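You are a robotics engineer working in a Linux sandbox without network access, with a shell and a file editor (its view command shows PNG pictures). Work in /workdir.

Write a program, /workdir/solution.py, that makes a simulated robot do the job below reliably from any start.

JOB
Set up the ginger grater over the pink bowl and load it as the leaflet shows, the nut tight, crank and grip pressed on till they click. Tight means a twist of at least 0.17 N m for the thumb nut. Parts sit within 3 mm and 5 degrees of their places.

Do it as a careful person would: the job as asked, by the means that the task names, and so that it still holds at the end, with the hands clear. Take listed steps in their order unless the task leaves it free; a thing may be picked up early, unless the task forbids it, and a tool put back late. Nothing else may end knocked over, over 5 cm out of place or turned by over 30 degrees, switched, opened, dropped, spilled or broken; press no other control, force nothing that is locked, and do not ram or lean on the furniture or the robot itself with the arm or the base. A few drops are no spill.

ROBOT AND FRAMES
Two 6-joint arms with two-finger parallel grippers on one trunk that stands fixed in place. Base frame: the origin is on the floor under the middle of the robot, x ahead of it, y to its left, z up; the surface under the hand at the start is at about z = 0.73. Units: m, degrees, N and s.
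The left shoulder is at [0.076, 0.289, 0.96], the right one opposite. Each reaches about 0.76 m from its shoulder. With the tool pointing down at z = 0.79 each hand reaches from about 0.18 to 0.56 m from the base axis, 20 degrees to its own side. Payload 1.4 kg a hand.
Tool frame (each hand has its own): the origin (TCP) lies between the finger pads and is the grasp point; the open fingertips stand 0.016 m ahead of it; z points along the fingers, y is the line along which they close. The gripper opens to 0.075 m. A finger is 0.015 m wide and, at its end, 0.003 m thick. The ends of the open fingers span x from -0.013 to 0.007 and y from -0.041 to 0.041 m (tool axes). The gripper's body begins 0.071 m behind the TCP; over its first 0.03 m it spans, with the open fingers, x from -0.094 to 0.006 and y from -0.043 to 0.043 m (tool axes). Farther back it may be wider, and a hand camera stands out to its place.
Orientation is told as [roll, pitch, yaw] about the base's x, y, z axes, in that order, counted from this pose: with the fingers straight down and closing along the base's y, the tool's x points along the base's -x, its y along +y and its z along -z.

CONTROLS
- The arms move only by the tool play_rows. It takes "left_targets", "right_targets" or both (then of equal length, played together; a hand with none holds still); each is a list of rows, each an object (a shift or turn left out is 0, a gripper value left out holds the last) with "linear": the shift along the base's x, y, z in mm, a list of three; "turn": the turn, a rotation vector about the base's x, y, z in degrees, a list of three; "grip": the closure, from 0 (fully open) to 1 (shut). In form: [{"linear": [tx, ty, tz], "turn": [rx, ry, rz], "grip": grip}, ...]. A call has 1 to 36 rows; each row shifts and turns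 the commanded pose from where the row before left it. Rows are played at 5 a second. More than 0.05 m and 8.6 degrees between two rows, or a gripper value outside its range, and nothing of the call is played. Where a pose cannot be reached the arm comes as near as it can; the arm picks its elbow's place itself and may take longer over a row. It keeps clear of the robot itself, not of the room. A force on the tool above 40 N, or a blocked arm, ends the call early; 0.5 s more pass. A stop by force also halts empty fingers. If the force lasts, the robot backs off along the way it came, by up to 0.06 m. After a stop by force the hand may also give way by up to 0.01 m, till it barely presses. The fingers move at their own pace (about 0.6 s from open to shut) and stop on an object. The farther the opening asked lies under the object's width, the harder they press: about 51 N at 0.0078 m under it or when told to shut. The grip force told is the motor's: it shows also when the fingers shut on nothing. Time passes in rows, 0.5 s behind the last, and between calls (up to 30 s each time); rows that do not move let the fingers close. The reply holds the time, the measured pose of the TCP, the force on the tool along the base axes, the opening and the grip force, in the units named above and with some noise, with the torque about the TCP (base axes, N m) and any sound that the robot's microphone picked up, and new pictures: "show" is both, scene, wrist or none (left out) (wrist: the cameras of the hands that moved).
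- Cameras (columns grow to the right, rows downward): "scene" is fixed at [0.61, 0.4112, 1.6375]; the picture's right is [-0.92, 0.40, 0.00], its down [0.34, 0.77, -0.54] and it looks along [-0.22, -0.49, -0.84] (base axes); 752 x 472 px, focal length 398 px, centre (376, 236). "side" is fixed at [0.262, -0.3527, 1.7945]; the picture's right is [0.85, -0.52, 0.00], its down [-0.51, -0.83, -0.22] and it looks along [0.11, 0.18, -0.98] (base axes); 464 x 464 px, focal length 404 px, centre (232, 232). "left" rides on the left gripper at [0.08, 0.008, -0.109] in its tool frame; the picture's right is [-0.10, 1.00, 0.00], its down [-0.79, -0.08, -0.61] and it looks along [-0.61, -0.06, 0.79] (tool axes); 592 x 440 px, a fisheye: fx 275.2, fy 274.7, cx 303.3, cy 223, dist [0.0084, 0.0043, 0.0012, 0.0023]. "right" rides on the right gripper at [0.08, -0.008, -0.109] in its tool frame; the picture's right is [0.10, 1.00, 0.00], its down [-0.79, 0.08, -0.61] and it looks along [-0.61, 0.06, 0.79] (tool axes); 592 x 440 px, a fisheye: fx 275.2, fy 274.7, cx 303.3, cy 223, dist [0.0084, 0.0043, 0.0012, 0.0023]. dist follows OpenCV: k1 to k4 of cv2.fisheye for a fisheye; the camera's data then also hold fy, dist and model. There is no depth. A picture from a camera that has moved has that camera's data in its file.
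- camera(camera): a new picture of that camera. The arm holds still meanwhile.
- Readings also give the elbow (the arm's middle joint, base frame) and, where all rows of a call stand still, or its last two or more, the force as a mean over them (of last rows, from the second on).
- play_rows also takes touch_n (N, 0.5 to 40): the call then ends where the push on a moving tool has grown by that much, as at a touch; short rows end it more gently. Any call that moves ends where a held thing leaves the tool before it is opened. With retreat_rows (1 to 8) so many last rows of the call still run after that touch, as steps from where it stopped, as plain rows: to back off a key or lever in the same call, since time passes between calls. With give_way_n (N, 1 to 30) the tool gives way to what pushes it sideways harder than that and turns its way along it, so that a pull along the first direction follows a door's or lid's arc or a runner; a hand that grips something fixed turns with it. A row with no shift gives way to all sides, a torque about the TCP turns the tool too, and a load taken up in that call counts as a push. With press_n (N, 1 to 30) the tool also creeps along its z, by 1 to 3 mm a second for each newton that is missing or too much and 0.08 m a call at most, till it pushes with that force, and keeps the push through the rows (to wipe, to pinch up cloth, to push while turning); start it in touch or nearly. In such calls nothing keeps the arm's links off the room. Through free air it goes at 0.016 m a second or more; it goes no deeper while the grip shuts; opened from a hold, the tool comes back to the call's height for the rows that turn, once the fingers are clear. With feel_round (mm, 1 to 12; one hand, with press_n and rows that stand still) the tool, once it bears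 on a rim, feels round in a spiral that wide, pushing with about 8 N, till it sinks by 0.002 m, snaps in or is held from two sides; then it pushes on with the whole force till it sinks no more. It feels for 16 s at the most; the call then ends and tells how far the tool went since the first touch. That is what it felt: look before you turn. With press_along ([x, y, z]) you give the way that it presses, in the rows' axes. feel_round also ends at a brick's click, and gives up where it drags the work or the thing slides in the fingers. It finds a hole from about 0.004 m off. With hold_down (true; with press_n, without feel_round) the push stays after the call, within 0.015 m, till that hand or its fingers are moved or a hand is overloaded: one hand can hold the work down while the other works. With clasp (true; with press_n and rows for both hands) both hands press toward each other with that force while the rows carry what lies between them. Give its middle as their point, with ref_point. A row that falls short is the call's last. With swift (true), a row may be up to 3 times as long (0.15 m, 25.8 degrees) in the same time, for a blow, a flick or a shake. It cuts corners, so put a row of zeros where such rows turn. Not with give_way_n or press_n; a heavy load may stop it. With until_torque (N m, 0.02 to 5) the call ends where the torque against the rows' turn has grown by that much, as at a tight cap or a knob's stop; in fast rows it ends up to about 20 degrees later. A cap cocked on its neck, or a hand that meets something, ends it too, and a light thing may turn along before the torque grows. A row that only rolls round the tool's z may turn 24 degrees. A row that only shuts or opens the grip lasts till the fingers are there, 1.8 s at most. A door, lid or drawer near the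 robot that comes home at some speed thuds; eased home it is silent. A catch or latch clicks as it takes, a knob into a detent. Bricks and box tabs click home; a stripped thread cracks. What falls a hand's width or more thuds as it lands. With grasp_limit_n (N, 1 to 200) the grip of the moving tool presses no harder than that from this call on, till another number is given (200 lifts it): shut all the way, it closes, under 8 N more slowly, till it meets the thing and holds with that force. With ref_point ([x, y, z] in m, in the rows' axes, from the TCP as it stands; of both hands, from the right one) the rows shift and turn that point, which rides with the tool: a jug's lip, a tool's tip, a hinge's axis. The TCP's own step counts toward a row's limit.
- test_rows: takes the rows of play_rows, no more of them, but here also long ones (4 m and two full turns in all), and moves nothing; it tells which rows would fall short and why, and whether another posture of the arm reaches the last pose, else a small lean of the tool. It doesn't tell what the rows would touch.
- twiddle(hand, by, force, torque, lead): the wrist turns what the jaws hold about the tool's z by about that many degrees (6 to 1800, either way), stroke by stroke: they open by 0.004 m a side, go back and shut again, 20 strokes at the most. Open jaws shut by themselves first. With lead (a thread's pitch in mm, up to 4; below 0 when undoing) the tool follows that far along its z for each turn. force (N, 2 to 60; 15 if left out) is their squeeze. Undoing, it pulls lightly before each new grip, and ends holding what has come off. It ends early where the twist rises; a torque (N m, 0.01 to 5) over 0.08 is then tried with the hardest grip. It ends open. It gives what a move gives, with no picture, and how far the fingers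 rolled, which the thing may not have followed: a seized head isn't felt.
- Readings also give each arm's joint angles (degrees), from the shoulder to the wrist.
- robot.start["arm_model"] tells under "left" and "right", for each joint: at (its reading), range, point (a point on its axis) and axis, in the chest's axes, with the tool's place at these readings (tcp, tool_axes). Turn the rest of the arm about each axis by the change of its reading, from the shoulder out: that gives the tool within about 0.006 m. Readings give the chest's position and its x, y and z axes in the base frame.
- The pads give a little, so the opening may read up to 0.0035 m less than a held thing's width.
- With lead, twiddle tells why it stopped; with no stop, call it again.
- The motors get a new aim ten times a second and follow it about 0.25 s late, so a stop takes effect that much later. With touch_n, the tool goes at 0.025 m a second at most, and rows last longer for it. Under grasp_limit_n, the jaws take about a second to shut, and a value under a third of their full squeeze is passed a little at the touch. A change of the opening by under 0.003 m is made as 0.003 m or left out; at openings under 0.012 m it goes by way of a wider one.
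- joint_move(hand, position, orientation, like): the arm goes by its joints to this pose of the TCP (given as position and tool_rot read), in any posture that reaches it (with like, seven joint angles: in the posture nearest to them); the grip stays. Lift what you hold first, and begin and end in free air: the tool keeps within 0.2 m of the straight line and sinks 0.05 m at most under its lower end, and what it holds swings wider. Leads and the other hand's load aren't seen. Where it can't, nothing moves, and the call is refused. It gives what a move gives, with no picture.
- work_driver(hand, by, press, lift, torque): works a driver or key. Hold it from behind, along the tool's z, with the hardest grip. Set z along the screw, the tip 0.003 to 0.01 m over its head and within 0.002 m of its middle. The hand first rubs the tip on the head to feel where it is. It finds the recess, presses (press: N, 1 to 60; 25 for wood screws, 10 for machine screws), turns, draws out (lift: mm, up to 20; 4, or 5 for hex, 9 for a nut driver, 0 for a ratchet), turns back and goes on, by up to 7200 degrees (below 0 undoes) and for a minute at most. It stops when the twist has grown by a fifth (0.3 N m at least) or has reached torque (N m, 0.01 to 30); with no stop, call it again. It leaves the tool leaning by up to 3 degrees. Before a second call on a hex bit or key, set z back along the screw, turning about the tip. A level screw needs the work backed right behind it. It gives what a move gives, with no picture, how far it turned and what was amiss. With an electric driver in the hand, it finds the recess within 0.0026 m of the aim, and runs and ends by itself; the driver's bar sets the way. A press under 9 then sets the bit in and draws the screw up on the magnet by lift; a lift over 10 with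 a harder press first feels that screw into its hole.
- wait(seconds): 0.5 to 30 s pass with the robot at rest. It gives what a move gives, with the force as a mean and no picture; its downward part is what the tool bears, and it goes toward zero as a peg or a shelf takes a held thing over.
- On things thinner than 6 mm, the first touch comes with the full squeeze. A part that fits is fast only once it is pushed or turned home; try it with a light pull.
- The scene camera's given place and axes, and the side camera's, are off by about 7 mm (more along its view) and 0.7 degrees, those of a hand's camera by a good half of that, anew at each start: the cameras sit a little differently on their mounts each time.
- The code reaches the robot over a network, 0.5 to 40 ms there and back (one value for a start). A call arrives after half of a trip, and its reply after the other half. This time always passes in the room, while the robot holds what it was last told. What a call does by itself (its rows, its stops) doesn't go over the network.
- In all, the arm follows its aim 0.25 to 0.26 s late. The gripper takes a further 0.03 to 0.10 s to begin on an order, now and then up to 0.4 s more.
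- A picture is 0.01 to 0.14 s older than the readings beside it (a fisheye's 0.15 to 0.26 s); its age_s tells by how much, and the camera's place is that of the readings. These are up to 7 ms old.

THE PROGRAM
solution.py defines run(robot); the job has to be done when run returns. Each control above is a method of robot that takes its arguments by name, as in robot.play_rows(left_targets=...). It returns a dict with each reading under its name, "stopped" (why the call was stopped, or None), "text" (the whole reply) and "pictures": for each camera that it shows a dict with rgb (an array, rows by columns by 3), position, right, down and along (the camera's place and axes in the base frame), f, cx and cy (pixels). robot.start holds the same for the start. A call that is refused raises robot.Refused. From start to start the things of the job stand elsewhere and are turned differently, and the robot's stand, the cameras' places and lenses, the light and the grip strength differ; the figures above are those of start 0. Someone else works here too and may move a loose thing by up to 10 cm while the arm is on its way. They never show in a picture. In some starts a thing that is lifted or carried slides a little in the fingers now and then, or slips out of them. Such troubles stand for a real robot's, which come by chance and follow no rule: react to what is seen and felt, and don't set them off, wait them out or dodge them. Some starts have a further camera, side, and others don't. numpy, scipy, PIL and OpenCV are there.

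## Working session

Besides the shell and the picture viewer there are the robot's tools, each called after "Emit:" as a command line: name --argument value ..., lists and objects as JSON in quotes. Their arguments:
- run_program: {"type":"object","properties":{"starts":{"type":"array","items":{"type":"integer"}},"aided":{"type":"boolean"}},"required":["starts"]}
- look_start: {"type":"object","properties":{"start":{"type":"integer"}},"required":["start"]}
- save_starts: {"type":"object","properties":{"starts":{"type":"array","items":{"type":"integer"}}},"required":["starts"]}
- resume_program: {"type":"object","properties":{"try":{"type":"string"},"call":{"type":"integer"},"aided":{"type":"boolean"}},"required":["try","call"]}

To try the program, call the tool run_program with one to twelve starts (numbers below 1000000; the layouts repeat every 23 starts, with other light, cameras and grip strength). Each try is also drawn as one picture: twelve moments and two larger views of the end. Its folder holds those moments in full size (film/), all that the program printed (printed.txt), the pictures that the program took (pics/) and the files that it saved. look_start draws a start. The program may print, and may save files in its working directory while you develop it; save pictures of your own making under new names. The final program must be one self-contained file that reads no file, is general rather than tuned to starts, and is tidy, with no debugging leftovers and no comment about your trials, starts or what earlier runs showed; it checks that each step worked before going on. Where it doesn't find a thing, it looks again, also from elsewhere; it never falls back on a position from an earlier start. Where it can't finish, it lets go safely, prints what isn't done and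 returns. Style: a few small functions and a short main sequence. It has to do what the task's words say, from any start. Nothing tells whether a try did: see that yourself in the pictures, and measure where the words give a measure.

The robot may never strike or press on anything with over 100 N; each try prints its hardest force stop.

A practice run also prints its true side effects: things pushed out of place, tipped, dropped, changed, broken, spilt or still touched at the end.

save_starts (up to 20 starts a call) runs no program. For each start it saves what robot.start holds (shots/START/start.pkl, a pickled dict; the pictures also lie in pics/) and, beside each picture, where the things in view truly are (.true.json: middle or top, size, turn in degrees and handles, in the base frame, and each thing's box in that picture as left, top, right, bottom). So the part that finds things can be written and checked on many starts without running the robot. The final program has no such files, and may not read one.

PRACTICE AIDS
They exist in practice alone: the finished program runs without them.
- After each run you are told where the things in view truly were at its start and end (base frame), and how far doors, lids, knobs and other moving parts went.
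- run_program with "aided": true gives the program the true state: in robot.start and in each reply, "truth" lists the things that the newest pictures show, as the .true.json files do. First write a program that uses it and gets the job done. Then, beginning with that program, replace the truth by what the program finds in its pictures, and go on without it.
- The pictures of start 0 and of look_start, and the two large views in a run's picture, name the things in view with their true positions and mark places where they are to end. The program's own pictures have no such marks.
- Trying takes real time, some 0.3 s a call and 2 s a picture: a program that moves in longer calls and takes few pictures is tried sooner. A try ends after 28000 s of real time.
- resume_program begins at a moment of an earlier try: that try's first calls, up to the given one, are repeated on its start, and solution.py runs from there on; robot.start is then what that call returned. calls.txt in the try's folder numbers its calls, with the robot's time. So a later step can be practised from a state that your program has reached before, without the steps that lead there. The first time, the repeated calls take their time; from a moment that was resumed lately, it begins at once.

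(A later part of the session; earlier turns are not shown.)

View /workdir/runs/047_start9/film.png

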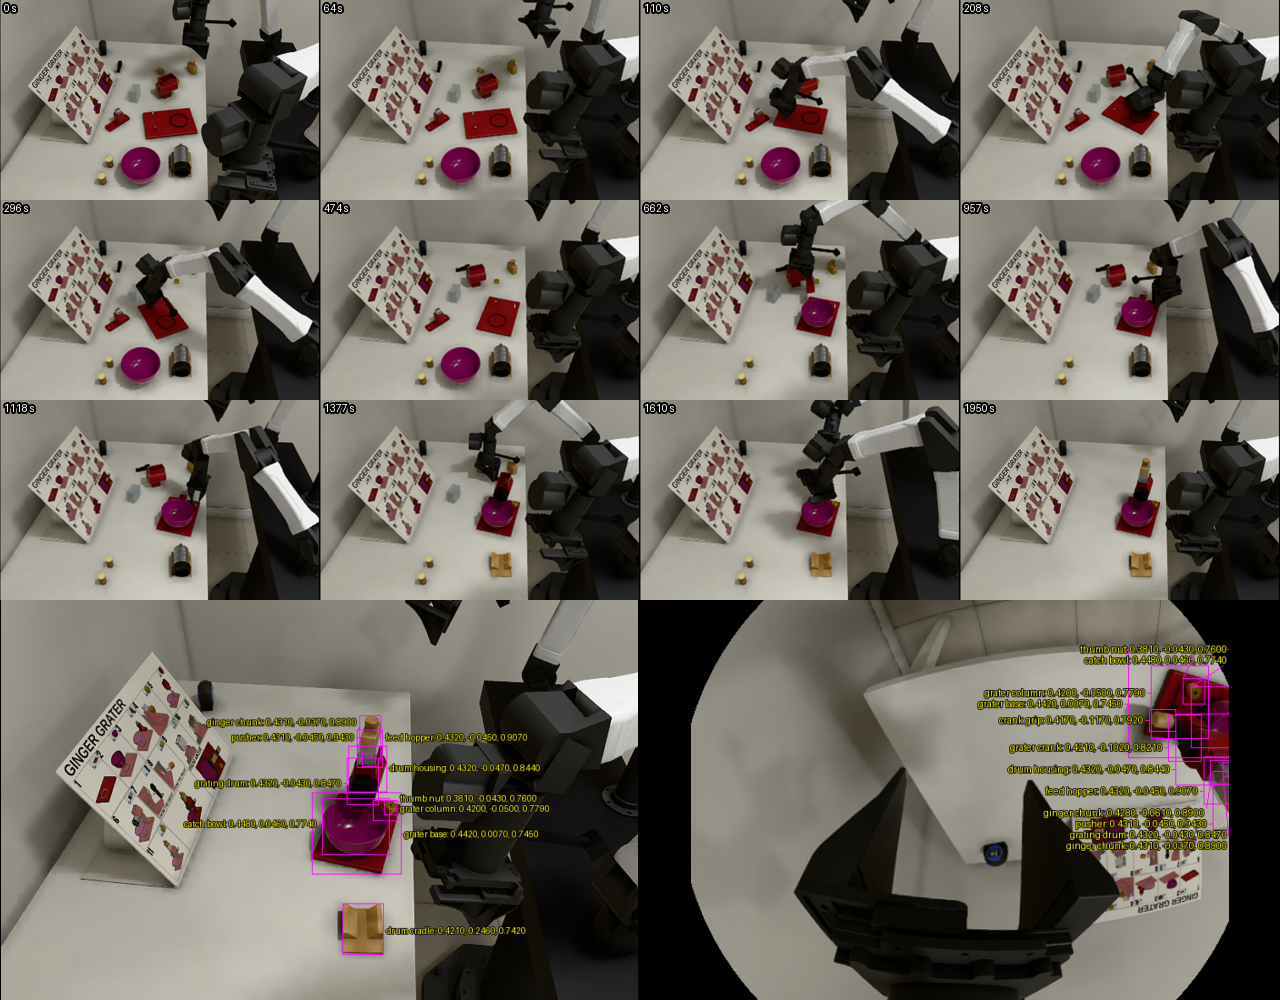

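```bash
cd /workdir; ./T 047_start9 | grep -v "> pick\|slid\|> enter\|> set_down" | cut -c1-125 | head -62; grep " = " runs/047_start9/log.txt | awk '{printf "%s ",$3}'; python3 - <<'E'
import json,numpy as np
c=json.load(open('/workdir/shots/15/pics/000_scene.json'))
for u,v in((630,168),(606,165),(654,171)):
    r=np.array(c['along'])+np.array(c['right'])*(u-c['cx'])/c['f']+np.array(c['down'])*(v-c['cy'])/c['f']; p=np.array(c['position'])
    print(p+r*(0.885-p[2])/r[2])
E
```

```text
 23 base 4.2/0.32 bowl 3.3/1.77 drum 4.5/5.34 hous 4.6/0.45 colu 3.0/0.86 push 4.8/4.92 cran 2.8/0.43 ging 1.3
 23 STEP setting the base in reach
 26 plan [486.1 58.] 15.55 (0 521 29 -5) (1 478 44 -18) (0 494 -44 -57) (1 449 34 -98) ()
 26 > drag _ 0 .. ..
 40 hauled [51.6 -53.4 1.2] of [46.9 -48.8 0.] align 0.83 w 7.80 F [16.6 -12.9 -0.3]
 45 plan [522.3 30.7] -6.75 (1 480 15 -31) (0 490 -44 -56) (1 445 34 -98) (housing)
 45 > clear_away housing
 78 plan [522.1 30.6] -6.82 (1 480 15 -32) (0 490 -44 -56) (1 445 34 -98) ()
 78 > drag _ 1 .. ..
 96 hauled [-74.5 -39.4 0.9] of [-71.7 -32.4 0.] align 0.85 w 5.20 F [-14.7 -5.7 1.6]
 102 plan [482.1 5.8] -30.87 (0 490 -39 -50) (1 437 52 -95) ()
 102 > drag _ 0 .. ..
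 118 hauled [2.4 -69.9 -1.2] of [2.4 -66.3 0.] align 1.00 w 7.80 F [-0.7 -14.8 0.9]
 123 plan [488.3 -36.4] -50.15 (1 436 55 -95) ()
 123 > drag _ 1 .. ..
 125 MOVED grater base [34. 70. 0.]
 126 SETBACK the base is not where it was
 128 plan [523.5 33.2] -54.38 (0 489 4 -75) (1 447 20 -99) ()
 128 > drag _ 0 .. ..
 145 hauled [-49.6 -54.6 -1.5] of [-49.4 -48. 0.] align 0.98 w 7.80 F [-20.7 -0. 1.7]
 150 plan [493.8 0.9] -76.31 (1 452 16 -100) ()
 150 > drag _ 1 .. ..
 164 hauled [-70.7 32.8 0.2] of [-67.6 36. 0.] align 0.97 w 5.50 F [-11.6 7.1 -0.8]
 170 plan [450.1 10.8] -99.65 ()
 170 > clear_away crank
 173 > rake right crank
 188 MOVED grater crank [1. 3. 1.]
 190 MOVED grater crank [-77. -1. 0.]
 191 MOVED grater crank [-8. 0. -2.]
 197 > rake right crank
 214 MOVED grater crank [-55. 10. 0.]
 248 plan [449.4 10.1] -99.59 ()
 248 > clear_away hopper
 265 !! play_rows stopped in row 4 (right hand): the held thing left the tool; the commanded pose is now the m
 265 SETBACK a move was stopped: stopped in row 4 (right hand): the held thing left the tool; the commanded po
 266 > lose hopper
 266 SETBACK the hopper slipped out of the fingers
 268 plan [449.5 9.4] -99.70 ()
 268 > clear_away crank
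 268 SETBACK the left arm has no free way
 268 SETBACK the left arm has no free way
 268 SETBACK the left arm has no free way
 268 SETBACK the left arm has no free way
 268 SETBACK the left arm has no free way
 268 SETBACK the left camera finds no place to look from
 271 SETBACK the robot was in its own way
 274 plan [449.6 9.2] -99.72 ()
 274 STEP bowl
 286 MOVED catch bowl [1. 1. 2.]
 314 STEP column
 408 STEP thumb nut
 454 > start_nut left _
 479 > tighten left _
 744 STEP housing
 828 STEP drum
 893 STEP crank
 948 > back_drum _
 995 > press_crank right crank
1018 !! play_rows None heard: snap
1022 STEP grip
1092 !! play_rows None heard: snap
1097 STEP letting the crank hang
0.05 0.01 0.10 -0.02 0.07 -0.01 0.09 -0.01 0.08 -0.02 0.17 0.00 0.03 0.01 0.12 0.00 0.07 0.00 0.07 0.01 0.13 -0.01 0.10 0.02 0.07 -0.00 0.10 0.04 0.13 0.01 0.04 0.01 0.06 -0.05 0.06 -0.01 0.07 0.00 0.09 -0.05 0.03 -0.01 0.06 0.03 0.10 0.03 0.08 -0.03 0.06 0.01 0.10 0.01 0.17 0.01 0.04 -0.01 0.09 -0.02 0.10 0.01 0.09 0.03 0.09 0.00 0.08 0.01 0.12 -0.01 0.14 -0.01 0.03 0.04 0.34 -0.04 0.18 0.28 0.40 0.46 0.48 0.49 10.91 -0.02 2.01 [0.02176187 0.06629398 0.885     ]
[0.05339313 0.04425511 0.885     ]
[-0.00927748  0.08792043  0.885     ]
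```

```bash
cd /workdir; X=nothing ./L 047_start9 258 268 | cut -c1-125 | head -14; cd dev; python3 - <<'E'
exec(open('t_dbg.py').read())
for r,t in (('047_start6','x'),('047_start0','x'),('047_start9','13'),('047_start15','x')):
    w,R=state(r,t)
    for a in w.arms: print(r,a.side,to_step(shift(*-SHOULDER[a.side])@a.parent.place),a.error,to_step(inv(MOUNT[a.side])@a.camera.place))
    d=np.array([norm((links(m[1],m[4])[-1]-links(m[1],m[5])[-1])[:3,3]) for m in R[2] if abs(m[5]-m[3]).max()>4]); print('off',np.percentile(d,[50,90,99,100]))
E
```

```text
 0 STEP finding the parts
 0 > travel left [20. -10. 110. 65. 0. 0.]
 258 see r hopper 0.81 112 d [0.5 -0.3 -0.5 -0.1 0. 0.1] sd 1.33 err [8.6 2.8 0.5]
 263 > set_jaws right 0 20
 265 !! play_rows stopped in row 4 (right hand): the held thing left the tool; the commanded pose is now the measured one sto
 265 SETBACK a move was stopped: stopped in row 4 (right hand): the held thing left the tool; the commanded pose is now the m
 265 > put_aside right ..
 265 > set_down right [564.8 -76.9 730. 0. 0. 63.]
 265 > travel right [30.2 53.8 67.4 36. -32.4 51.6]
 266 > lose hopper
 266 SETBACK the hopper slipped out of the fingers
 266 > inspect base
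 266 > travel left [-14.3 39.5 81.8 56.6 -28.1 -80.1]
 268 > scan _
047_start6 left [-2.1  3.4  3.1 -0.1 -0.8  0.1] [-0.2  0.9  0.3 -3.6 -1.9  4.2] [-0.4 -0.3  2.1  0.4  0.1  0.3]
047_start6 right [ 6.3 -3.6 -0.3 -0.3 -0.9 -0.5] [-1.1  1.3 -0.3  0.7  3.   0.5] [ 1.4 -2.3  5.5 -0.1 -0.1 -0.1]
off [ 2.2  4.9 60.1 68.3]Traceback (most recent call last):
  File "<stdin>", line 3, in <module>
  File "<string>", line 4, in state
  File "<string>", line 7, in world
TypeError: 'tuple' object is not callable
```

```bash
cd /workdir/dev; python3 - <<'E'
from sub import *
sub('60','self.busy, self.pinch = False, 0.0','self.busy, self.pinch, self.mishaps = False, 0.0, np.zeros((0, 6))')
sub('60','''    def fingers(self):''','''    def shun(self):
        self.mishaps = np.vstack([self.mishaps, self.read])

    def dread(self, joints):
        """How often something went wrong near each set of joint angles."""
        return (cdist(joints * (2, 2, 2, 1, 1, 1), self.mishaps * (2, 2, 2, 1, 1, 1), "chebyshev") < 24).sum(1)

    def fingers(self):''')
sub('60','''        if (thing := arm.held) and arm.width < 0.4 * arm.pinch:
''','''    for arm in world.arms:
        if (thing := arm.held) and (arm.width < max(0.4 * arm.pinch, arm.pinch - 4) or "left the tool" in reply["text"]):
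''')
sub('60','''        if "would meet" in world.reply["text"]:
            raise''','''        if "would meet" in world.reply["text"]:
            arm.shun()
            raise''')
redef('60','nudge','''
def ease(arm, aim, pace):
    """Moves the aim, and takes it back if the tool does not follow."""
    drive({arm: aim}, pace)
    if norm(np.ptp(arm.links(np.array([arm.aim, arm.read]))[-1, :, :3, 3], axis=0)) > 14:
        drive({arm: arm.read})
        arm.shun()
        raise Blocked(f"the {arm.side} hand met something")


def nudge(arm, tool):
    """Moves the aim by nearly as much as the tool is off a pose."""
    ease(arm, arm.aim + 0.8 * (arm.joints_for(tool) - arm.read), 0.25)
''')
sub('60','drive({arm: goal + FRICTION * np.tanh((goal - arm.read) / 0.3)}, pace)','ease(arm, goal + FRICTION * np.tanh((goal - arm.read) / 0.3), pace)')
sub('65','''        marks = marks - np.log(distance) - norm(joints - arm.read) / 400 - 99''','''        marks = marks - np.log(distance) - norm(joints - arm.read) / 400 - arm.dread(joints) - 99''')
sub('65','''            arm.aim = arm.read
            raise Blocked(f"the {arm.side} arm was held up")''','''            drive({arm: arm.read})
            arm.shun()
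            raise Blocked(f"the {arm.side} arm was held up")''')
sub('67','''def grasp_costs(''','''def blind(arm, thing, tools):
    """Whether other things hide the thing from the hand's camera just before each grasp."""
    sight = at(tools, np.linspace(arm.camera.place[:3, 3] - (0, 0, 50), (8, 0, -12), 12))
    return gap_to(obstacles(arm.world, thing), sight, np.full(12, 4)) < 0


def grasp_costs(''')
sub('67','''        costs[tuple(index[keep].T)] = np.where(gap > 2.5, 10 / room[keep] + 12 / np.maximum(gap, 1) + effort ** 2, np.inf)''',
'''        risk = 4 * arm.dread(joints[1, keep]) + (6 * blind(arm, thing, tools[keep]) if away is LIFT else 0)
        costs[tuple(index[keep].T)] = np.where(gap > 2.5, 10 / room[keep] + 12 / np.maximum(gap, 1) + effort ** 2 + risk, np.inf)''')
sub('75','''    if found.score < SEEN:
        thing.known, thing.lead = 0.01, 0.0
''','''    if found.score < SEEN:
        thing.known, thing.lead = 0.01, 0.0
        arm.shun()
''')
sub('75','''    glide(arm, seat.over(16))
    for height in (12, 8, 5):
        nudge(arm, seat.over(height))
    slide(arm, -seat.up, 16, 2)
''','''    with contextlib.suppress(Blocked):
        glide(arm, seat.over(16))
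        for height in (12, 8, 5):
            nudge(arm, seat.over(height))
        slide(arm, -seat.up, 16, 2)
''')
sub('75','''3 - seat.short), seat.push)
    if seat.miss[2] > seat.short + 4:''','''3 - seat.short), max(seat.push, 1.5))
    if seat.miss[2] > seat.short + (4 if seat.push else 10):''')
sub('80','''    for arm in arms:
        with contextlib.suppress(Setback):
            if arm.held:''','''    for arm in arms * 3:
        with contextlib.suppress(Setback):
            if arm.held:''')
sub('50','HELD, LYING = spread(3, 6),','HELD, LYING = spread(3, 3, 6, 6, 6, 6),')
sub('hooks.py',"if l and not l.startswith(('left_',","if l and not l.startswith(('stops so','left_',")
open('hooks.py','a').write('''_ease=ease
def ease(arm,aim,pace):
    try: _ease(arm,aim,pace)
    finally:
        d=norm(np.ptp(arm.links(np.array([aim,arm.read]))[-1,:,:3,3],axis=0))
        if d>9: log('LAG',d,aim-arm.read)
''')
E
./F 0 6 9 15 3 20; python3 build.py m
```

```text
6 calls 463 drags 3 downs 2 lim 0 site [369.  43.] -97.0 21s []
0 calls 499 drags 2 downs 4 lim 0 site [425. -39.] -108.0 32s []
9 calls 674 drags 4 downs 9 lim 0 site [442.  30.] -99.0 38s []
15 calls 542 drags 1 downs 6 lim 0 site [425.  12.] -113.0 37s []
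20 calls 521 drags 1 downs 5 lim 0 site [433. -23.] -113.0 38s []
3 calls 527 drags 3 downs 5 lim 0 site [480. -87.] -123.0 57s []
```

Emit:
run_program --starts '[0,15,3,8]' --aided true

```text
start 0: the program ran to its end; ended at 2295 s after 1585 calls; force stops 0; side effects: none; picture: runs/048_start0/film.png
truly, at the start (base frame, m): grater base middle [0.462, -0.01, 0.745], turned 8.0 degrees; catch bowl middle [0.605, 0.185, 0.76], turned 108.0 degrees; grater column middle [0.667, -0.059, 0.765], turned -173.0 degrees; drum housing middle [0.602, -0.198, 0.778], turned -95.0 degrees; grating drum middle [0.365, 0.166, 0.764], turned 98.0 degrees; feed hopper middle [0.52, -0.355, 0.758], turned 180.0 degrees; ginger chunk middle [0.449, 0.218, 0.748], turned 70.0 degrees; ginger chunk middle [0.487, 0.151, 0.748], turned -65.0 degrees; pusher middle [0.552, -0.424, 0.764], turned 57.0 degrees; thumb nut middle [0.477, -0.558, 0.739], turned -2.0 degrees; grater crank middle [0.435, -0.243, 0.74], turned 63.0 degrees; crank grip middle [0.386, -0.411, 0.742], turned 21.0 degrees; drum cradle middle [0.363, 0.175, 0.742], turned -82.0 degrees
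truly, at the end (base frame, m): grater base middle [0.409, -0.035, 0.745], turned -99.0 degrees; catch bowl middle [0.415, 0.002, 0.775], turned 82.0 degrees; grater column middle [0.389, -0.093, 0.779], turned -98.0 degrees; drum housing middle [0.401, -0.089, 0.844], turned -97.0 degrees; grating drum middle [0.401, -0.086, 0.847], turned 173.0 degrees; feed hopper middle [0.4, -0.088, 0.907], turned -97.0 degrees; ginger chunk middle [0.399, -0.085, 0.884], turned 172.0 degrees; ginger chunk middle [0.403, -0.079, 0.914], turned 56.0 degrees; pusher middle [0.552, -0.424, 0.764], turned 57.0 degrees; thumb nut middle [0.349, -0.087, 0.76], turned -124.0 degrees; grater crank middle [0.392, -0.145, 0.821], turned 175.0 degrees; crank grip middle [0.388, -0.161, 0.792], turned -7.0 degrees; drum cradle middle [0.363, 0.175, 0.742], turned -82.0 degrees
setting the base in reach: the right hand met something
setting the base in reach: the base is not where it was
column: the right hand met something
column: the right hand met something
second ginger: the second_ginger is not seen in its place
second ginger: not found: second_ginger
second ginger: not found: second_ginger
second ginger: not found: second_ginger
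second ginger: not found: second_ginger
second ginger: not found: second_ginger
second ginger: not found: second_ginger
second ginger: not found: second_ginger
Not done: second ginger, pusher

start 15: the program ran to its end; ended at 1413 s after 1154 calls; force stops 0; side effects: none; picture: runs/048_start15/film.png
truly, at the start (base frame, m): grater base middle [0.438, 0.086, 0.745], turned -152.0 degrees; catch bowl middle [0.591, -0.075, 0.76], turned -80.0 degrees; grater column middle [0.358, -0.083, 0.765], turned -136.0 degrees; drum housing middle [0.517, -0.224, 0.778], turned 133.0 degrees; grating drum middle [0.74, 0.228, 0.764], turned 36.0 degrees; feed hopper middle [0.428, -0.364, 0.758], turned 60.0 degrees; ginger chunk middle [0.629, 0.142, 0.748], turned -41.0 degrees; ginger chunk middle [0.603, 0.307, 0.748], turned -175.0 degrees; pusher middle [0.304, -0.36, 0.764], turned 130.0 degrees; thumb nut middle [0.408, -0.204, 0.739], turned 86.0 degrees; grater crank middle [0.26, -0.179, 0.74], turned 17.0 degrees; crank grip middle [0.183, -0.261, 0.742], turned -23.0 degrees
truly, at the end (base frame, m): grater base middle [0.425, 0.012, 0.745], turned -112.0 degrees; catch bowl middle [0.44, 0.049, 0.774], turned -85.0 degrees; grater column middle [0.393, -0.039, 0.779], turned -112.0 degrees; drum housing middle [0.405, -0.038, 0.844], turned -111.0 degrees; grating drum middle [0.406, -0.035, 0.847], turned 159.0 degrees; feed hopper middle [0.405, -0.036, 0.907], turned 69.0 degrees; ginger chunk middle [0.411, -0.021, 0.89], turned -78.0 degrees; ginger chunk middle [0.4, -0.049, 0.89], turned 17.0 degrees; pusher middle [0.404, -0.035, 0.943], turned -111.0 degrees; thumb nut middle [0.355, -0.024, 0.76], turned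 110.0 degrees; grater crank middle [0.384, -0.091, 0.821], turned 163.0 degrees; crank grip middle [0.378, -0.105, 0.792], turned -21.0 degrees; tape measure middle [0.382, -0.594, 0.763], turned -123.0 degrees
drum: the left hand met something
The grater is set up and loaded.

start 3: the program ran to its end; ended at 1992 s after 1570 calls; force stops 0; side effects: none; picture: runs/048_start3/film.png
truly, at the start (base frame, m): grater base middle [0.529, -0.121, 0.745], turned 172.0 degrees; catch bowl middle [0.545, 0.14, 0.76], turned 159.0 degrees; grater column middle [0.351, -0.222, 0.765], turned -10.0 degrees; drum housing middle [0.627, -0.306, 0.778], turned -30.0 degrees; grating drum middle [0.386, 0.14, 0.764], turned 77.0 degrees; feed hopper middle [0.5, -0.605, 0.758], turned -133.0 degrees; ginger chunk middle [0.359, 0.024, 0.748], turned -36.0 degrees; ginger chunk middle [0.405, 0.314, 0.748], turned 85.0 degrees; pusher middle [0.37, -0.46, 0.764], turned 171.0 degrees; thumb nut middle [0.66, -0.492, 0.739], turned 46.0 degrees; grater crank middle [0.492, -0.318, 0.74], turned 137.0 degrees; crank grip middle [0.553, -0.474, 0.742], turned 151.0 degrees; drum cradle middle [0.389, 0.15, 0.742], turned -103.0 degrees
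truly, at the end (base frame, m): grater base middle [0.446, -0.068, 0.745], turned -115.0 degrees; catch bowl middle [0.463, -0.033, 0.774], turned 128.0 degrees; grater column middle [0.41, -0.118, 0.779], turned -114.0 degrees; drum housing middle [0.422, -0.118, 0.844], turned -112.0 degrees; grating drum middle [0.424, -0.114, 0.847], turned 158.0 degrees; feed hopper middle [0.423, -0.116, 0.907], turned -112.0 degrees; ginger chunk middle [0.43, -0.103, 0.89], turned -28.0 degrees; ginger chunk middle [0.42, -0.129, 0.89], turned 95.0 degrees; pusher middle [0.424, -0.116, 0.942], turned -112.0 degrees; thumb nut middle [0.374, -0.101, 0.76], turned -72.0 degrees; grater crank middle [0.399, -0.169, 0.821], turned 161.0 degrees; crank grip middle [0.391, -0.182, 0.793], turned -22.0 degrees; drum cradle middle [0.388, 0.149, 0.742], turned -104.0 degrees
setting the base in reach: the right hand met something
setting the base in reach: the right hand met something
crank: the fingers did not close on the crank
crank: the fingers did not close on the crank
crank: the fingers did not close on the crank
crank: the fingers did not close on the crank
crank: the fingers did not close on the crank
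The grater is set up and loaded.

start 8: the program ran to its end; ended at 345 s after 159 calls; force stops 0; side effects: none; picture: runs/048_start8/film.png
truly, at the start (base frame, m): grater base middle [0.587, -0.201, 0.745], turned 44.0 degrees; catch bowl middle [0.609, 0.03, 0.76], turned 10.0 degrees; grater column middle [0.339, -0.213, 0.765], turned 9.0 degrees; drum housing middle [0.402, -0.359, 0.778], turned 102.0 degrees; grating drum middle [0.48, 0.032, 0.764], turned 94.0 degrees; feed hopper middle [0.7, -0.464, 0.758], turned -158.0 degrees; ginger chunk middle [0.439, 0.221, 0.748], turned -153.0 degrees; ginger chunk middle [0.377, 0.117, 0.748], turned 81.0 degrees; pusher middle [0.403, -0.55, 0.764], turned -24.0 degrees; thumb nut middle [0.421, -0.181, 0.739], turned 103.0 degrees; grater crank middle [0.509, -0.415, 0.74], turned 88.0 degrees; crank grip middle [0.418, -0.476, 0.742], turned -151.0 degrees
truly, at the end (base frame, m): grater base middle [0.573, -0.182, 0.745], turned 109.0 degrees; catch bowl middle [0.609, 0.03, 0.76], turned 10.0 degrees; grater column middle [0.339, -0.213, 0.765], turned 9.0 degrees; drum housing middle [0.402, -0.359, 0.778], turned 102.0 degrees; grating drum middle [0.479, 0.033, 0.764], turned 93.0 degrees; feed hopper middle [0.7, -0.464, 0.758], turned -158.0 degrees; ginger chunk middle [0.439, 0.221, 0.748], turned -153.0 degrees; ginger chunk middle [0.377, 0.117, 0.748], turned 81.0 degrees; pusher middle [0.403, -0.55, 0.764], turned -24.0 degrees; thumb nut middle [0.436, -0.19, 0.743], turned 58.0 degrees; grater crank middle [0.509, -0.415, 0.74], turned 88.0 degrees; crank grip middle [0.418, -0.476, 0.742], turned -151.0 degrees
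setting the base in reach: the nut slipped out of the fingers
setting the base in reach: no grasp suits the nut
setting the base in reach: no grasp suits the nut
setting the base in reach: no grasp suits the nut
setting the base in reach: no grasp suits the nut
setting the base in reach: no grasp suits the nut
setting the base in reach: no grasp suits the nut
setting the base in reach: no grasp suits the nut
Not done: setting the base in reach, bowl, column, thumb nut, housing, drum, crank, grip, letting the crank hang, hopper, first ginger, second ginger, pusher
```

```bash
cd /workdir; ./T 048_start8 | cut -c1-140 | head -50; for r in 0 15 3; do echo == $r; X='> scan\|> find\|set_jaws' ./L 048_start$r | grep -B3 "LAG" | grep -v "^--" | cut -c1-125 | head -32; done
```

```text
 21 base 4.0/0.16 bowl 4.0/2.21 drum 3.6/3.55 hous 3.7/0.80 colu 3.4/1.01 push 3.1/2.87 cran 1.8/0.47 ging 4.1
 21 STEP setting the base in reach
 23 plan [590.2 -195.8] 45.56 (0 534 -216 71) (1 496 -151 110) (0 556 -255 136) (1 496 -151 153) (0 595 -187 1
 23 > drag _ 0 .. ..
 43 hauled [-93.2 -12.8 -1.4] of [-85.8 -17.8 0.] align 0.89 w 7.60 F [-10.4 -8.1 0.8]
 48 plan [533. -210.1] 73.88 (1 525 -166 95) (1 420 -166 151) (0 575 -222 -165) (1 533 -238 -150) ()
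 48 > drag _ 1 .. ..
 63 hauled [-28.2 68.9 1.2] of [-27.8 65.3 0.] align 1.00 w 5.30 F [-6.1 11.3 -0.2]
 68 plan [527.1 -166.2] 95.74 (0 565 -231 98) (1 520 -153 132) (0 600 -221 157) (1 487 -180 -173) (0 562 -180 
 68 > drag _ 0 .. ..
 85 hauled [39.2 -75.6 0.1] of [35.7 -66.2 0.] align 0.99 w 7.60 F [10.9 -11.2 -0.3]
 90 plan [563.6 -233.1] 97.67 (1 574 -174 108) (1 484 -174 157) (0 583 -210 -174) (1 512 -184 -166) (0 572 -18
 90 > drag _ 1 .. ..
 109 hauled [-4.5 71. 1.4] of [-2.2 65.8 0.] align 1.00 w 5.30 F [30. 27.2 -0.3]
 114 plan [575.6 -177.3] 110.21 (1 486 -177 159) (0 576 -177 165) (1 486 -177 -164) (0 528 -162 -154) (1 493 -
 114 > clear_away nut
 117 > pick right nut [-0. 0. 22. 68.9 166.3 0.] 24.20
 127 !! play_rows stopped in row 4 (right hand): the held thing left the tool; the commanded pose is now the m
 127 > lose nut
 127 SETBACK the nut slipped out of the fingers
 132 plan [575.8 -177.] 110.17 (1 486 -177 159) (0 576 -177 165) (1 486 -177 -164) (0 528 -162 -154) (1 494 -1
 132 > clear_away nut
 134 SETBACK no grasp suits the nut
 136 plan [575.7 -177.] 110.16 (1 486 -177 159) (0 576 -177 165) (1 486 -177 -164) (0 576 -177 -127) (1 486 -1
 136 > clear_away nut
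 138 SETBACK no grasp suits the nut
 140 plan [575.5 -176.8] 110.16 (1 485 -177 159) (0 575 -177 165) (1 485 -177 -164) (0 575 -177 -127) (1 485 -
 140 > clear_away nut
 142 SETBACK no grasp suits the nut
 144 plan [575.4 -176.4] 110.19 (1 500 -176 151) (0 590 -176 149) (1 485 -176 -168) (0 575 -176 -134) (1 533 -
 144 > clear_away nut
 146 SETBACK no grasp suits the nut
 148 plan [575.5 -176.3] 110.20 (1 486 -176 159) (0 556 -202 179) (1 486 -176 -169) (0 576 -176 -136) (1 547 -
 148 > clear_away nut
 150 SETBACK no grasp suits the nut
 152 plan [575.4 -176.4] 110.19 (1 500 -176 151) (0 590 -176 149) (1 485 -176 -168) (0 575 -176 -134) (1 533 -
 152 > clear_away nut
 154 SETBACK no grasp suits the nut
 156 plan [576.4 -177.3] 110.02 (1 486 -177 159) (0 576 -177 165) (1 486 -177 -164) (0 576 -177 -128) (1 501 -
 156 > clear_away nut
 158 SETBACK no grasp suits the nut
 159 END cpu 157.88
== 0
 24 see r housing 0.82 199 d [0.3 -2.9 -0.6 -0. 0. 0.] sd 5.01 err [14.3 5.4 0.5]
 26 see r housing 0.76 232 d [0.4 -0.3 0.2 0.4 -0.1 -0.3] sd 1.33 err [14.1 5.4 0.5]
 28 see r housing 0.76 249 d [-1.8 1.3 0.7 0.5 0.1 0.] sd 1.27 err [14.1 5.5 0.5]
 33 LAG 20.48 [-0.1 -1.4 -0.1 -2.1 0.1 0.]
 33 > set_down right [596.2 -238.9 730. 0. 0. -99.8]
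 33 > travel right [3.8 42.6 74.2 36.9 -6.8 14.8]
 35 see r housing 0.76 249 d [1.4 -1.5 -0.5 0.1 -0.5 0.] sd 3.08 err [13.4 4.9 -0.1]
 37 LAG 9.37 [-0.3 -0.7 0.2 -1.5 0.4 -0.1]
 38 LAG 10.74 [-0.2 -0.8 -0. -1.2 0.2 -0.1]
 39 LAG 11.53 [-0.2 -0.6 -0.5 -0.7 0.2 -0.1]
 53 see r housing 0.75 320 d [-3.7 -0.6 1.5 -0.3 0.8 0.1] sd 3.95 err [14.4 4.6 0.5]
 55 see r housing 0.73 336 d [-0.8 -0.5 -0.4 -0.3 -0. 0.1] sd 1.33 err [14.5 4.6 0.5]
 57 see r housing 0.77 424 d [-0.2 -0.1 -0.2 -0.4 -0.2 -0.1] sd 1.00 err [14.6 4.6 0.5]
 61 LAG 11.05 [-0. -0.9 -0.6 0.1 0.1 -0.]
 220 see r column 0.92 188 d [-1.2 0.5 3.4 0. 0.5 0.] sd 4.45 err [13.3 7.5 -0.]
 222 see r column 0.90 205 d [-0.6 3.2 -0.1 0. 0.2 -0.1] sd 1.42 err [13.1 7.5 -0.]
 224 see r column 0.82 209 d [-0.3 1.2 -0.3 -0.1 0.2 0.1] sd 1.36 err [13. 7.4 0.]
 232 LAG 42.12 [-0.1 -2.3 -0. -4.4 -0.3 -0.1]
 232 > set_down right [584.4 -108.5 730. 0. 0. -134.6]
 232 > travel right [12.4 45.9 92.6 -1.2 24.7 -19.4]
 234 see r column 0.87 220 d [0.1 -0.2 0.8 -0.3 0.6 0.1] sd 2.52 err [12.1 7.7 0.7]
 236 LAG 16.99 [-0.2 -0.8 -0.2 -2. 0.3 0.3]
 246 see r column 0.88 206 d [-0.4 2.2 -1.3 0.1 -0.2 0.3] sd 4.73 err [11.8 8.7 0.]
 248 see r column 0.91 238 d [-1.4 -2. -0. -0.1 -0. 0.2] sd 1.23 err [12.6 8.8 0.]
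 250 see r column 0.88 254 d [-0.2 -0. 0.2 0.1 -0.2 0.] sd 1.02 err [13. 8.9 0.]
 257 LAG 23.42 [-0.1 -1.2 -1.6 -0.8 -0. 0.5]
 257 > set_down right [540.7 -156.6 730. 0. 0. -170.5]
 257 > travel right [14.8 48.5 74.3 40.6 -1.8 8.3]
 259 see r column 0.90 250 d [0.2 0.1 0.3 0.1 0. 0.1] sd 2.63 err [14.7 5.3 0.3]
 261 LAG 12.40 [-0.2 -1. -0.1 -1. -0.1 0.2]
 262 LAG 11.35 [-0.3 -0.9 0.1 -1.2 -0.1 0.3]
 263 LAG 10.50 [-0.4 -0.5 -0.6 -0.3 -0.2 0.2]
== 15
 37 > set_down right [338.9 -245.5 730. 0. 0. -136.6]
 37 > travel right [4.2 21.9 118.9 38.8 -2. 46.9]
 40 see r column 0.94 209 d [-0. 0. 0. 0. -0. -0.] sd 0.41 err [-2.4 -0.7 0.6]
 43 LAG 10.93 [0.2 1.7 0.7 -2. 0.8 0.3]
 45 LAG 19.58 [0.2 3. 1.4 -4.1 1. 0.5]
 558 see r housing 0.78 235 d [-0.3 -0.1 0. -0.1 0.2 -0.1] sd 4.96 err [-2.9 -0.5 0.6]
 560 see r housing 0.80 259 d [0.1 0.3 -0.4 0. 0.1 -0.] sd 1.51 err [-2.9 -0.5 0.6]
 562 see r housing 0.82 288 d [0.2 0.5 -1.1 0.1 0.1 -0.] sd 1.16 err [-2.9 -0.5 0.6]
 567 LAG 11.43 [-0. -1.1 -0.7 0.7 -0.1 0.]
 618 see l drum 0.87 102 d [0. -0.7 0.1 0.2 0.1 0.] sd 1.36 err [0.7 -0.4 -0.]
 624 MOVED grating drum [4. 2. 3.]
 624 MOVED drum cradle [3. 2. 0.]
 626 LAG 20.71 [-0.1 -1.5 0.6 -2.3 0.7 -0.]
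== 3
 63 see r base 0.97 290 d [0.1 3.3 -0.2 0.2 -0.2 -0.4] sd 3.55 err [-8.1 -5.1 2.5]
 65 see r base 0.96 301 d [1.2 -2. 0. -0.2 0.1 0.2] sd 1.08 err [-8.2 -5. 2.5]
 67 see r base 0.96 300 d [0.9 -1.2 -0.5 0. -0.1 0.1] sd 0.92 err [-8.3 -5. 2.5]
 69 LAG 12.74 [1. 0.9 0.5 -0.9 -0.2 -0.1]
 71 LAG 18.24 [1.4 1.2 0.8 -1.5 -0.2 -0.3]
 121 > travel right [16.2 61.5 68.4 47.6 40.9 86.9]
 123 see r base 0.98 270 d [-1.1 2.6 -0.2 0.6 -0.3 -0.1] sd 3.06 err [-7.7 -4.7 2.6]
 125 see r base 0.97 297 d [2.2 -2.5 -1.7 0.1 -0.3 0.3] sd 0.93 err [-7.3 -4.5 2.5]
 126 LAG 9.88 [0.5 1. 0.1 -0.8 0.2 -0.1]
 127 see r base 0.97 281 d [0.2 -1.7 0.5 -0.1 0. 0.2] sd 0.78 err [-7.1 -4.4 2.5]
 129 LAG 13.87 [0.5 1.4 0.2 -0.6 0.4 -0.1]
 131 LAG 20.14 [0.8 2.2 0.2 -0.8 0.5 0.2]
 315 see r nut 0.95 50 d [-2.6 5. -1.9 0.9 0.4 0.3] sd 4.43 err [-11.7 -8.7 0.5]
 317 see r nut 0.88 53 d [-0.8 -0.4 -0.3 0.1 0.1 -0.1] sd 1.72 err [-11.7 -8.7 0.5]
 319 see r nut 0.90 57 d [-1.1 0.5 0.7 0. 0. -0.] sd 1.51 err [-11.7 -8.7 0.5]
 324 LAG 9.58 [-0.1 -0.7 -0. -0.5 0.2 0.]
1030 see r crank 0.94 97 d [1. 0.2 -1.2 1.1 2.5 0.5] sd 3.90 err [-2.5 -2.5 0.5]
1032 see r crank 0.93 115 d [-0.6 -0.5 -3.6 0.8 0.1 -0.1] sd 1.08 err [-3.1 -2.4 0.5]
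1034 see r crank 0.96 126 d [-1.9 0.2 -0. -0.6 3.3 -0.2] sd 0.94 err [-4.3 -3.8 0.5]
1037 LAG 10.46 [-0.7 0.1 0.8 0.3 0. 0.4]
1038 LAG 11.70 [-0.7 0.4 0.7 0.5 -0. 0.4]
1039 LAG 12.21 [-0.6 0.5 0.9 0. -0.4 0.4]
```

View /workdir/runs/048_start8/film.png

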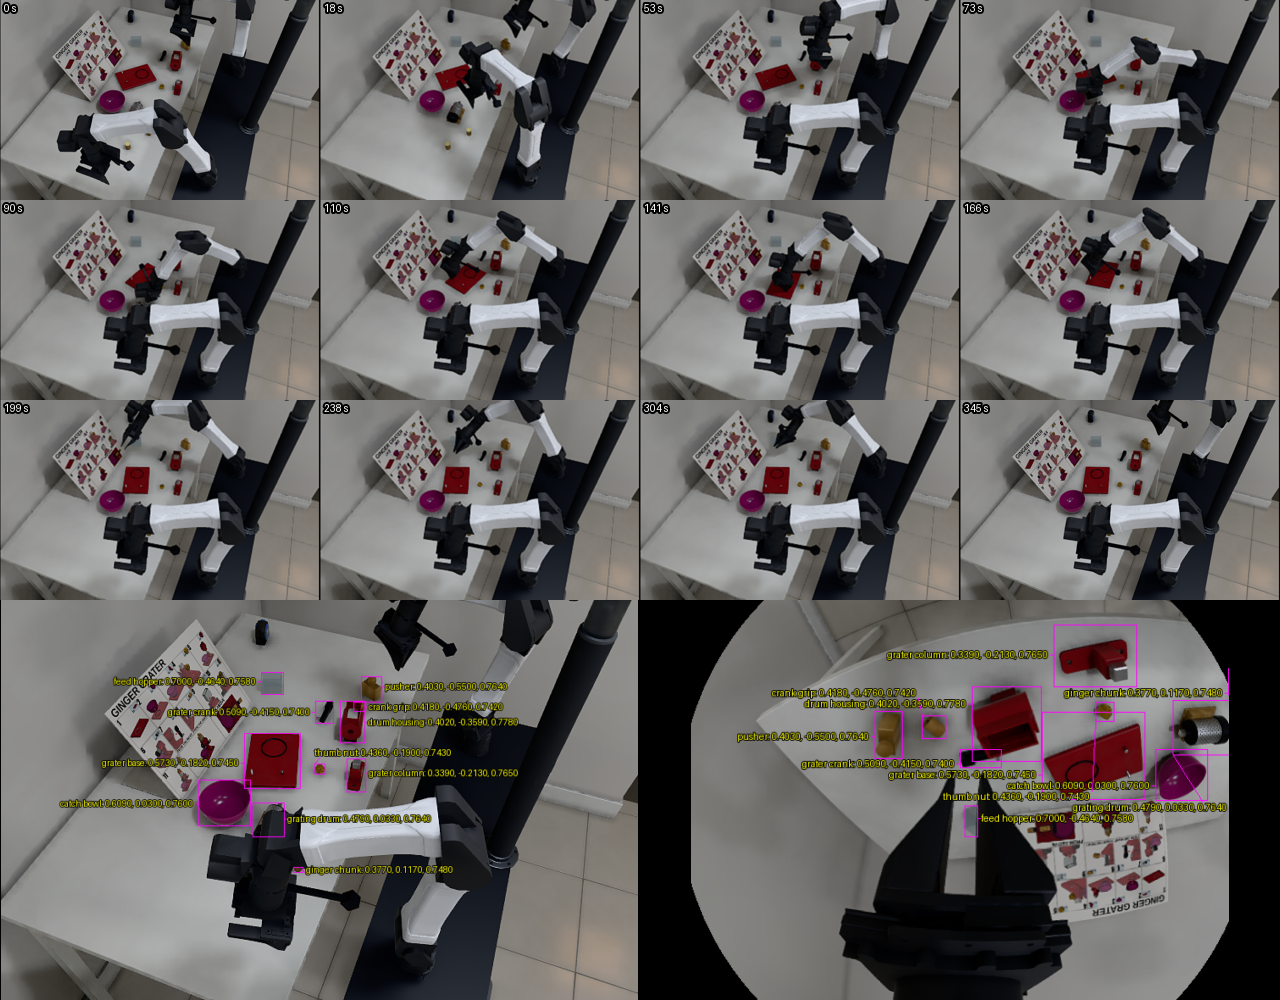

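```bash
cd /workdir; X='> scan\|> find\|travel\|grp' ./L 048_start3 1026 1110 | grep "pick\|MOVED\|SETB\|slid" | cut -c1-125 | head -20; n=$(grep -m1 "STEP first ginger" runs/048_start0/log.txt | awk '{print $1}'); ./L 048_start0 $n | grep -v "> scan\|> find\|grp\|hopper" | awk '/> enter/{f=1} f' | head -32 | cut -c1-120; cd dev; cat > t_w.py <<'E'
exec(open('t_dbg.py').read())
import re
def force(a,aim,read):
    return np.linalg.lstsq((a.strain(read,np.eye(3))/FRICTION).T,(aim-read)/FRICTION,rcond=None)[0]
out={}
for run in ('048_start0','048_start3','048_start15','047_start9','048_start8'):
    w,Rr=state(run,'0'); held={}; cur=None
    for l in open(glob.glob(f'../runs/{run}/log.txt')[0]):
        m=re.match(r' *(\d+) +> (pick|let_go|lose|enter|travel) (\w+) ?(\w*)',l)
        if m and m[2]=='pick': cur=[m[3],m[4],int(m[1])+7]
        elif m and m[2]!='travel': 
            if cur: held.update({(n,cur[0]):cur[1] for n in range(cur[2],int(m[1])+1)})
            cur=None
    for m in Rr[2]:
        a=getattr(w,m[1])
        if abs(m[5]-m[3]).max()>15: out.setdefault(held.get((m[0],m[1])),[]).append(force(a,m[4],m[5]))
        if run=='048_start8' and m[0] in(100,104,107,109): print(m[0],m[5].round(),m[4]-m[5],force(a,m[4],m[5]))
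for k,v in out.items(): print(k,len(v),np.median(v,0),np.std(v,0),norm(np.array(v)).max().round(1))
w,Rr=state('048_start8','x'); print(w.nut.pose[:3],lifting_cost(w.nut),len(free_spots(w.nut)))
E
python3 t_w.py
```

```text
1026 > pick right crank [44.1 11.8 7. -10.7 -122. 122.] 14
1040 SETBACK the fingers did not close on the crank
1048 > pick right crank [0. 12. 9. 90. 0. 0.] 18
1072 slid 7.11 of 16 F 4.81
1078 > pick right crank [44.1 11.8 7. -10.7 -122. 122.] 14
1079 > enter left _ 56
1080 see l ginger 0.81 26 d [0.1 -0. 0.5 -0. -0.4 -0.] sd 1.15 err [12.4 3.9 1.6]
1080 > frame_mouth left _
1082 see r ginger 0.72 32 d [0.2 0.6 -0.8 -0.2 0.1 0.1] sd 1.35 err [13.2 3.9 1.8]
1086 see l ginger 0.77 26 d [-0.1 0.1 0.3 -0. -0.3 -0.] sd 0.65 err [13.7 4.3 0.8]
1087 see r ginger 0.69 29 d [0.2 0.5 0.1 -0.2 0.1 -0.] sd 0.67 err [13.5 4.3 0.8]
1090 see l ginger 0.74 25 d [-0.1 0. 0.2 -0.1 -0.1 -0.] sd 0.54 err [13.3 3.7 2.6]
1091 see r ginger 0.77 32 d [0.3 0.8 -0.9 -0.1 -0.1 -0.] sd 0.57 err [12.9 3.7 1.]
1093 miss [-0.1 -0.3 64.7 -0.1 0.1 0.]
1096 slid 9.70 of 8.69 F -17.67
1096 miss [0.3 0.3 55. -0.1 0.1 -0.1]
1097 miss [0.3 0.3 55.1 -0.1 0.1 -0.1]
1102 slid 16.91 of 16.09 F -7.66
1102 miss [-0.9 0.6 38.2 0.1 0.1 -0.3]
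1105 > confirm _
1105 miss [1. 1.4 35.3 0.3 -0.2 -0.3]
1106 see l ginger 0.57 11 d [0.7 0. -0. -0. 1. -0.] sd 2.04 err [8.9 -17.8 -1.]
1107 see r ginger 0.07 3 d [-0.1 -0.4 0.1 0.1 -0.2 -0.] sd 1.63 err [9.1 -17.9 -1.1]
1107 SNAP 11 cpu 188.80 t 1446.20
1107 STEP second ginger
1107 > fetch second_ginger _
1107 > inspect second_ginger
1111 see l second_ginger 0.82 36 d [-2. 1.8 -0.2 -0.1 0.2 0.3] sd 3.19 err [8.7 6. -0.1]
1111 > pick left second_ginger [0.9 3.3 40.4 99.4 -129.5 17.5] 22.80
1115 see l second_ginger 0.95 26 d [-2. -1. -1.6 -0.1 0.3 -0.1] sd 4.29 err [8.7 6. -0.1]
1117 see l second_ginger 0.94 34 d [-0.4 -2.6 -0.3 0.3 -0.3 -0.2] sd 1.78 err [8.1 3.4 -0.1]
1119 see l second_ginger 0.75 37 d [0.1 -0.1 -0. 0.4 0.3 0.1] sd 1.32 err [8.2 3.3 -0.1]
1126 see l second_ginger 0.74 38 d [-0.2 0.3 1.4 -0.2 0.6 -0.] sd 1.97 err [9.3 4.7 0.4]
1129 > enter left _ 56
1130 see l second_ginger 0.80 40 d [-0.2 -0.1 0.5 -0.2 0. -0.] sd 1.22 err [11.9 3.6 3.4]
1130 > frame_mouth left _
1132 see r second_ginger 0.78 36 d [0.3 0.6 -2. -0.2 -0.1 0.1] sd 1.33 err [11.5 3.5 1.8]
100 [ 15.  61.  64.  28. -12.  22.] [-0.2  0.3 -0.2  0.1 -0.1  0.1] [ 0.2 -0.2 -0.7]
104 [ 16.  62.  63.  29. -12.  23.] [ 4.2 -0.1 -1.7 -5.3  7.   2.2] [0.7 9.1 2.4]
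107 [ 19.  65.  57.  33. -14.  27.] [ 5.2 -0.2 -1.8 -7.8  9.7  2.5] [ 1.2 12.3  2. ]
109 [ 22.  68.  51.  37. -15.  29.] [ 5.  -0.1 -2.7 -8.7 10.3  2.6] [ 1.3 12.9  1.8]
None 731 [ 0.  -0.1  0.1] [0.9 0.6 1.7] 40.5
housing 12 [ 0.  -0.2  1.8] [0.3 0.3 0.8] 3.5
crank 10 [ 0.2 -0.2  0.5] [0.4 0.1 0.7] 2.1
bowl 5 [-0.2 -0.2  1.4] [0.2 0.2 0.4] 2.3
column 15 [0.1 0.  2.3] [0.4 0.3 1.2] 4.2
nut 11 [0.  0.2 0.8] [0.4 0.2 1. ] 2.2
drum 9 [-0.3  0.   1.4] [0.7 0.3 1.1] 4.4
grip 7 [0.1 0.  0.3] [0.2 0.6 0.9] 2.3
hopper 6 [ 0.1 -0.1  0.5] [0.6 0.6 1. ] 2.6
ginger 11 [-0.2  0.2  0.2] [0.4 0.4 0.8] 1.8
second_ginger 6 [-1.2  0.7  1.7] [0.8 0.4 0.6] 3.2
pusher 7 [-0.1  0.   1.2] [0.7 0.1 1.2] 3.5
[[   0.1    0.5    0.9  429.6]
 [   0.1    0.9   -0.5 -181. ]
 [  -1.     0.1    0.   742.6]] 1.7021359370351266 184
```

```bash
cd /workdir; ./T 048_start3 1026 1300 | grep "pick\|SETB" | cut -c1-90; cd dev; PAD=50 N=400 python3 show.py '048_start3' 1030:crank 1032:crank 1034:crank
```

```text
1026 > pick right crank [44.1 11.8 7. -10.7 -122. 122.] 14
1040 SETBACK the fingers did not close on the crank
1048 > pick right crank [0. 12. 9. 90. 0. 0.] 18
1078 > pick right crank [44.1 11.8 7. -10.7 -122. 122.] 14
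1172 > pick right grip [-8.9 0. 14.6 137.9 -0. 115.7] 25
```

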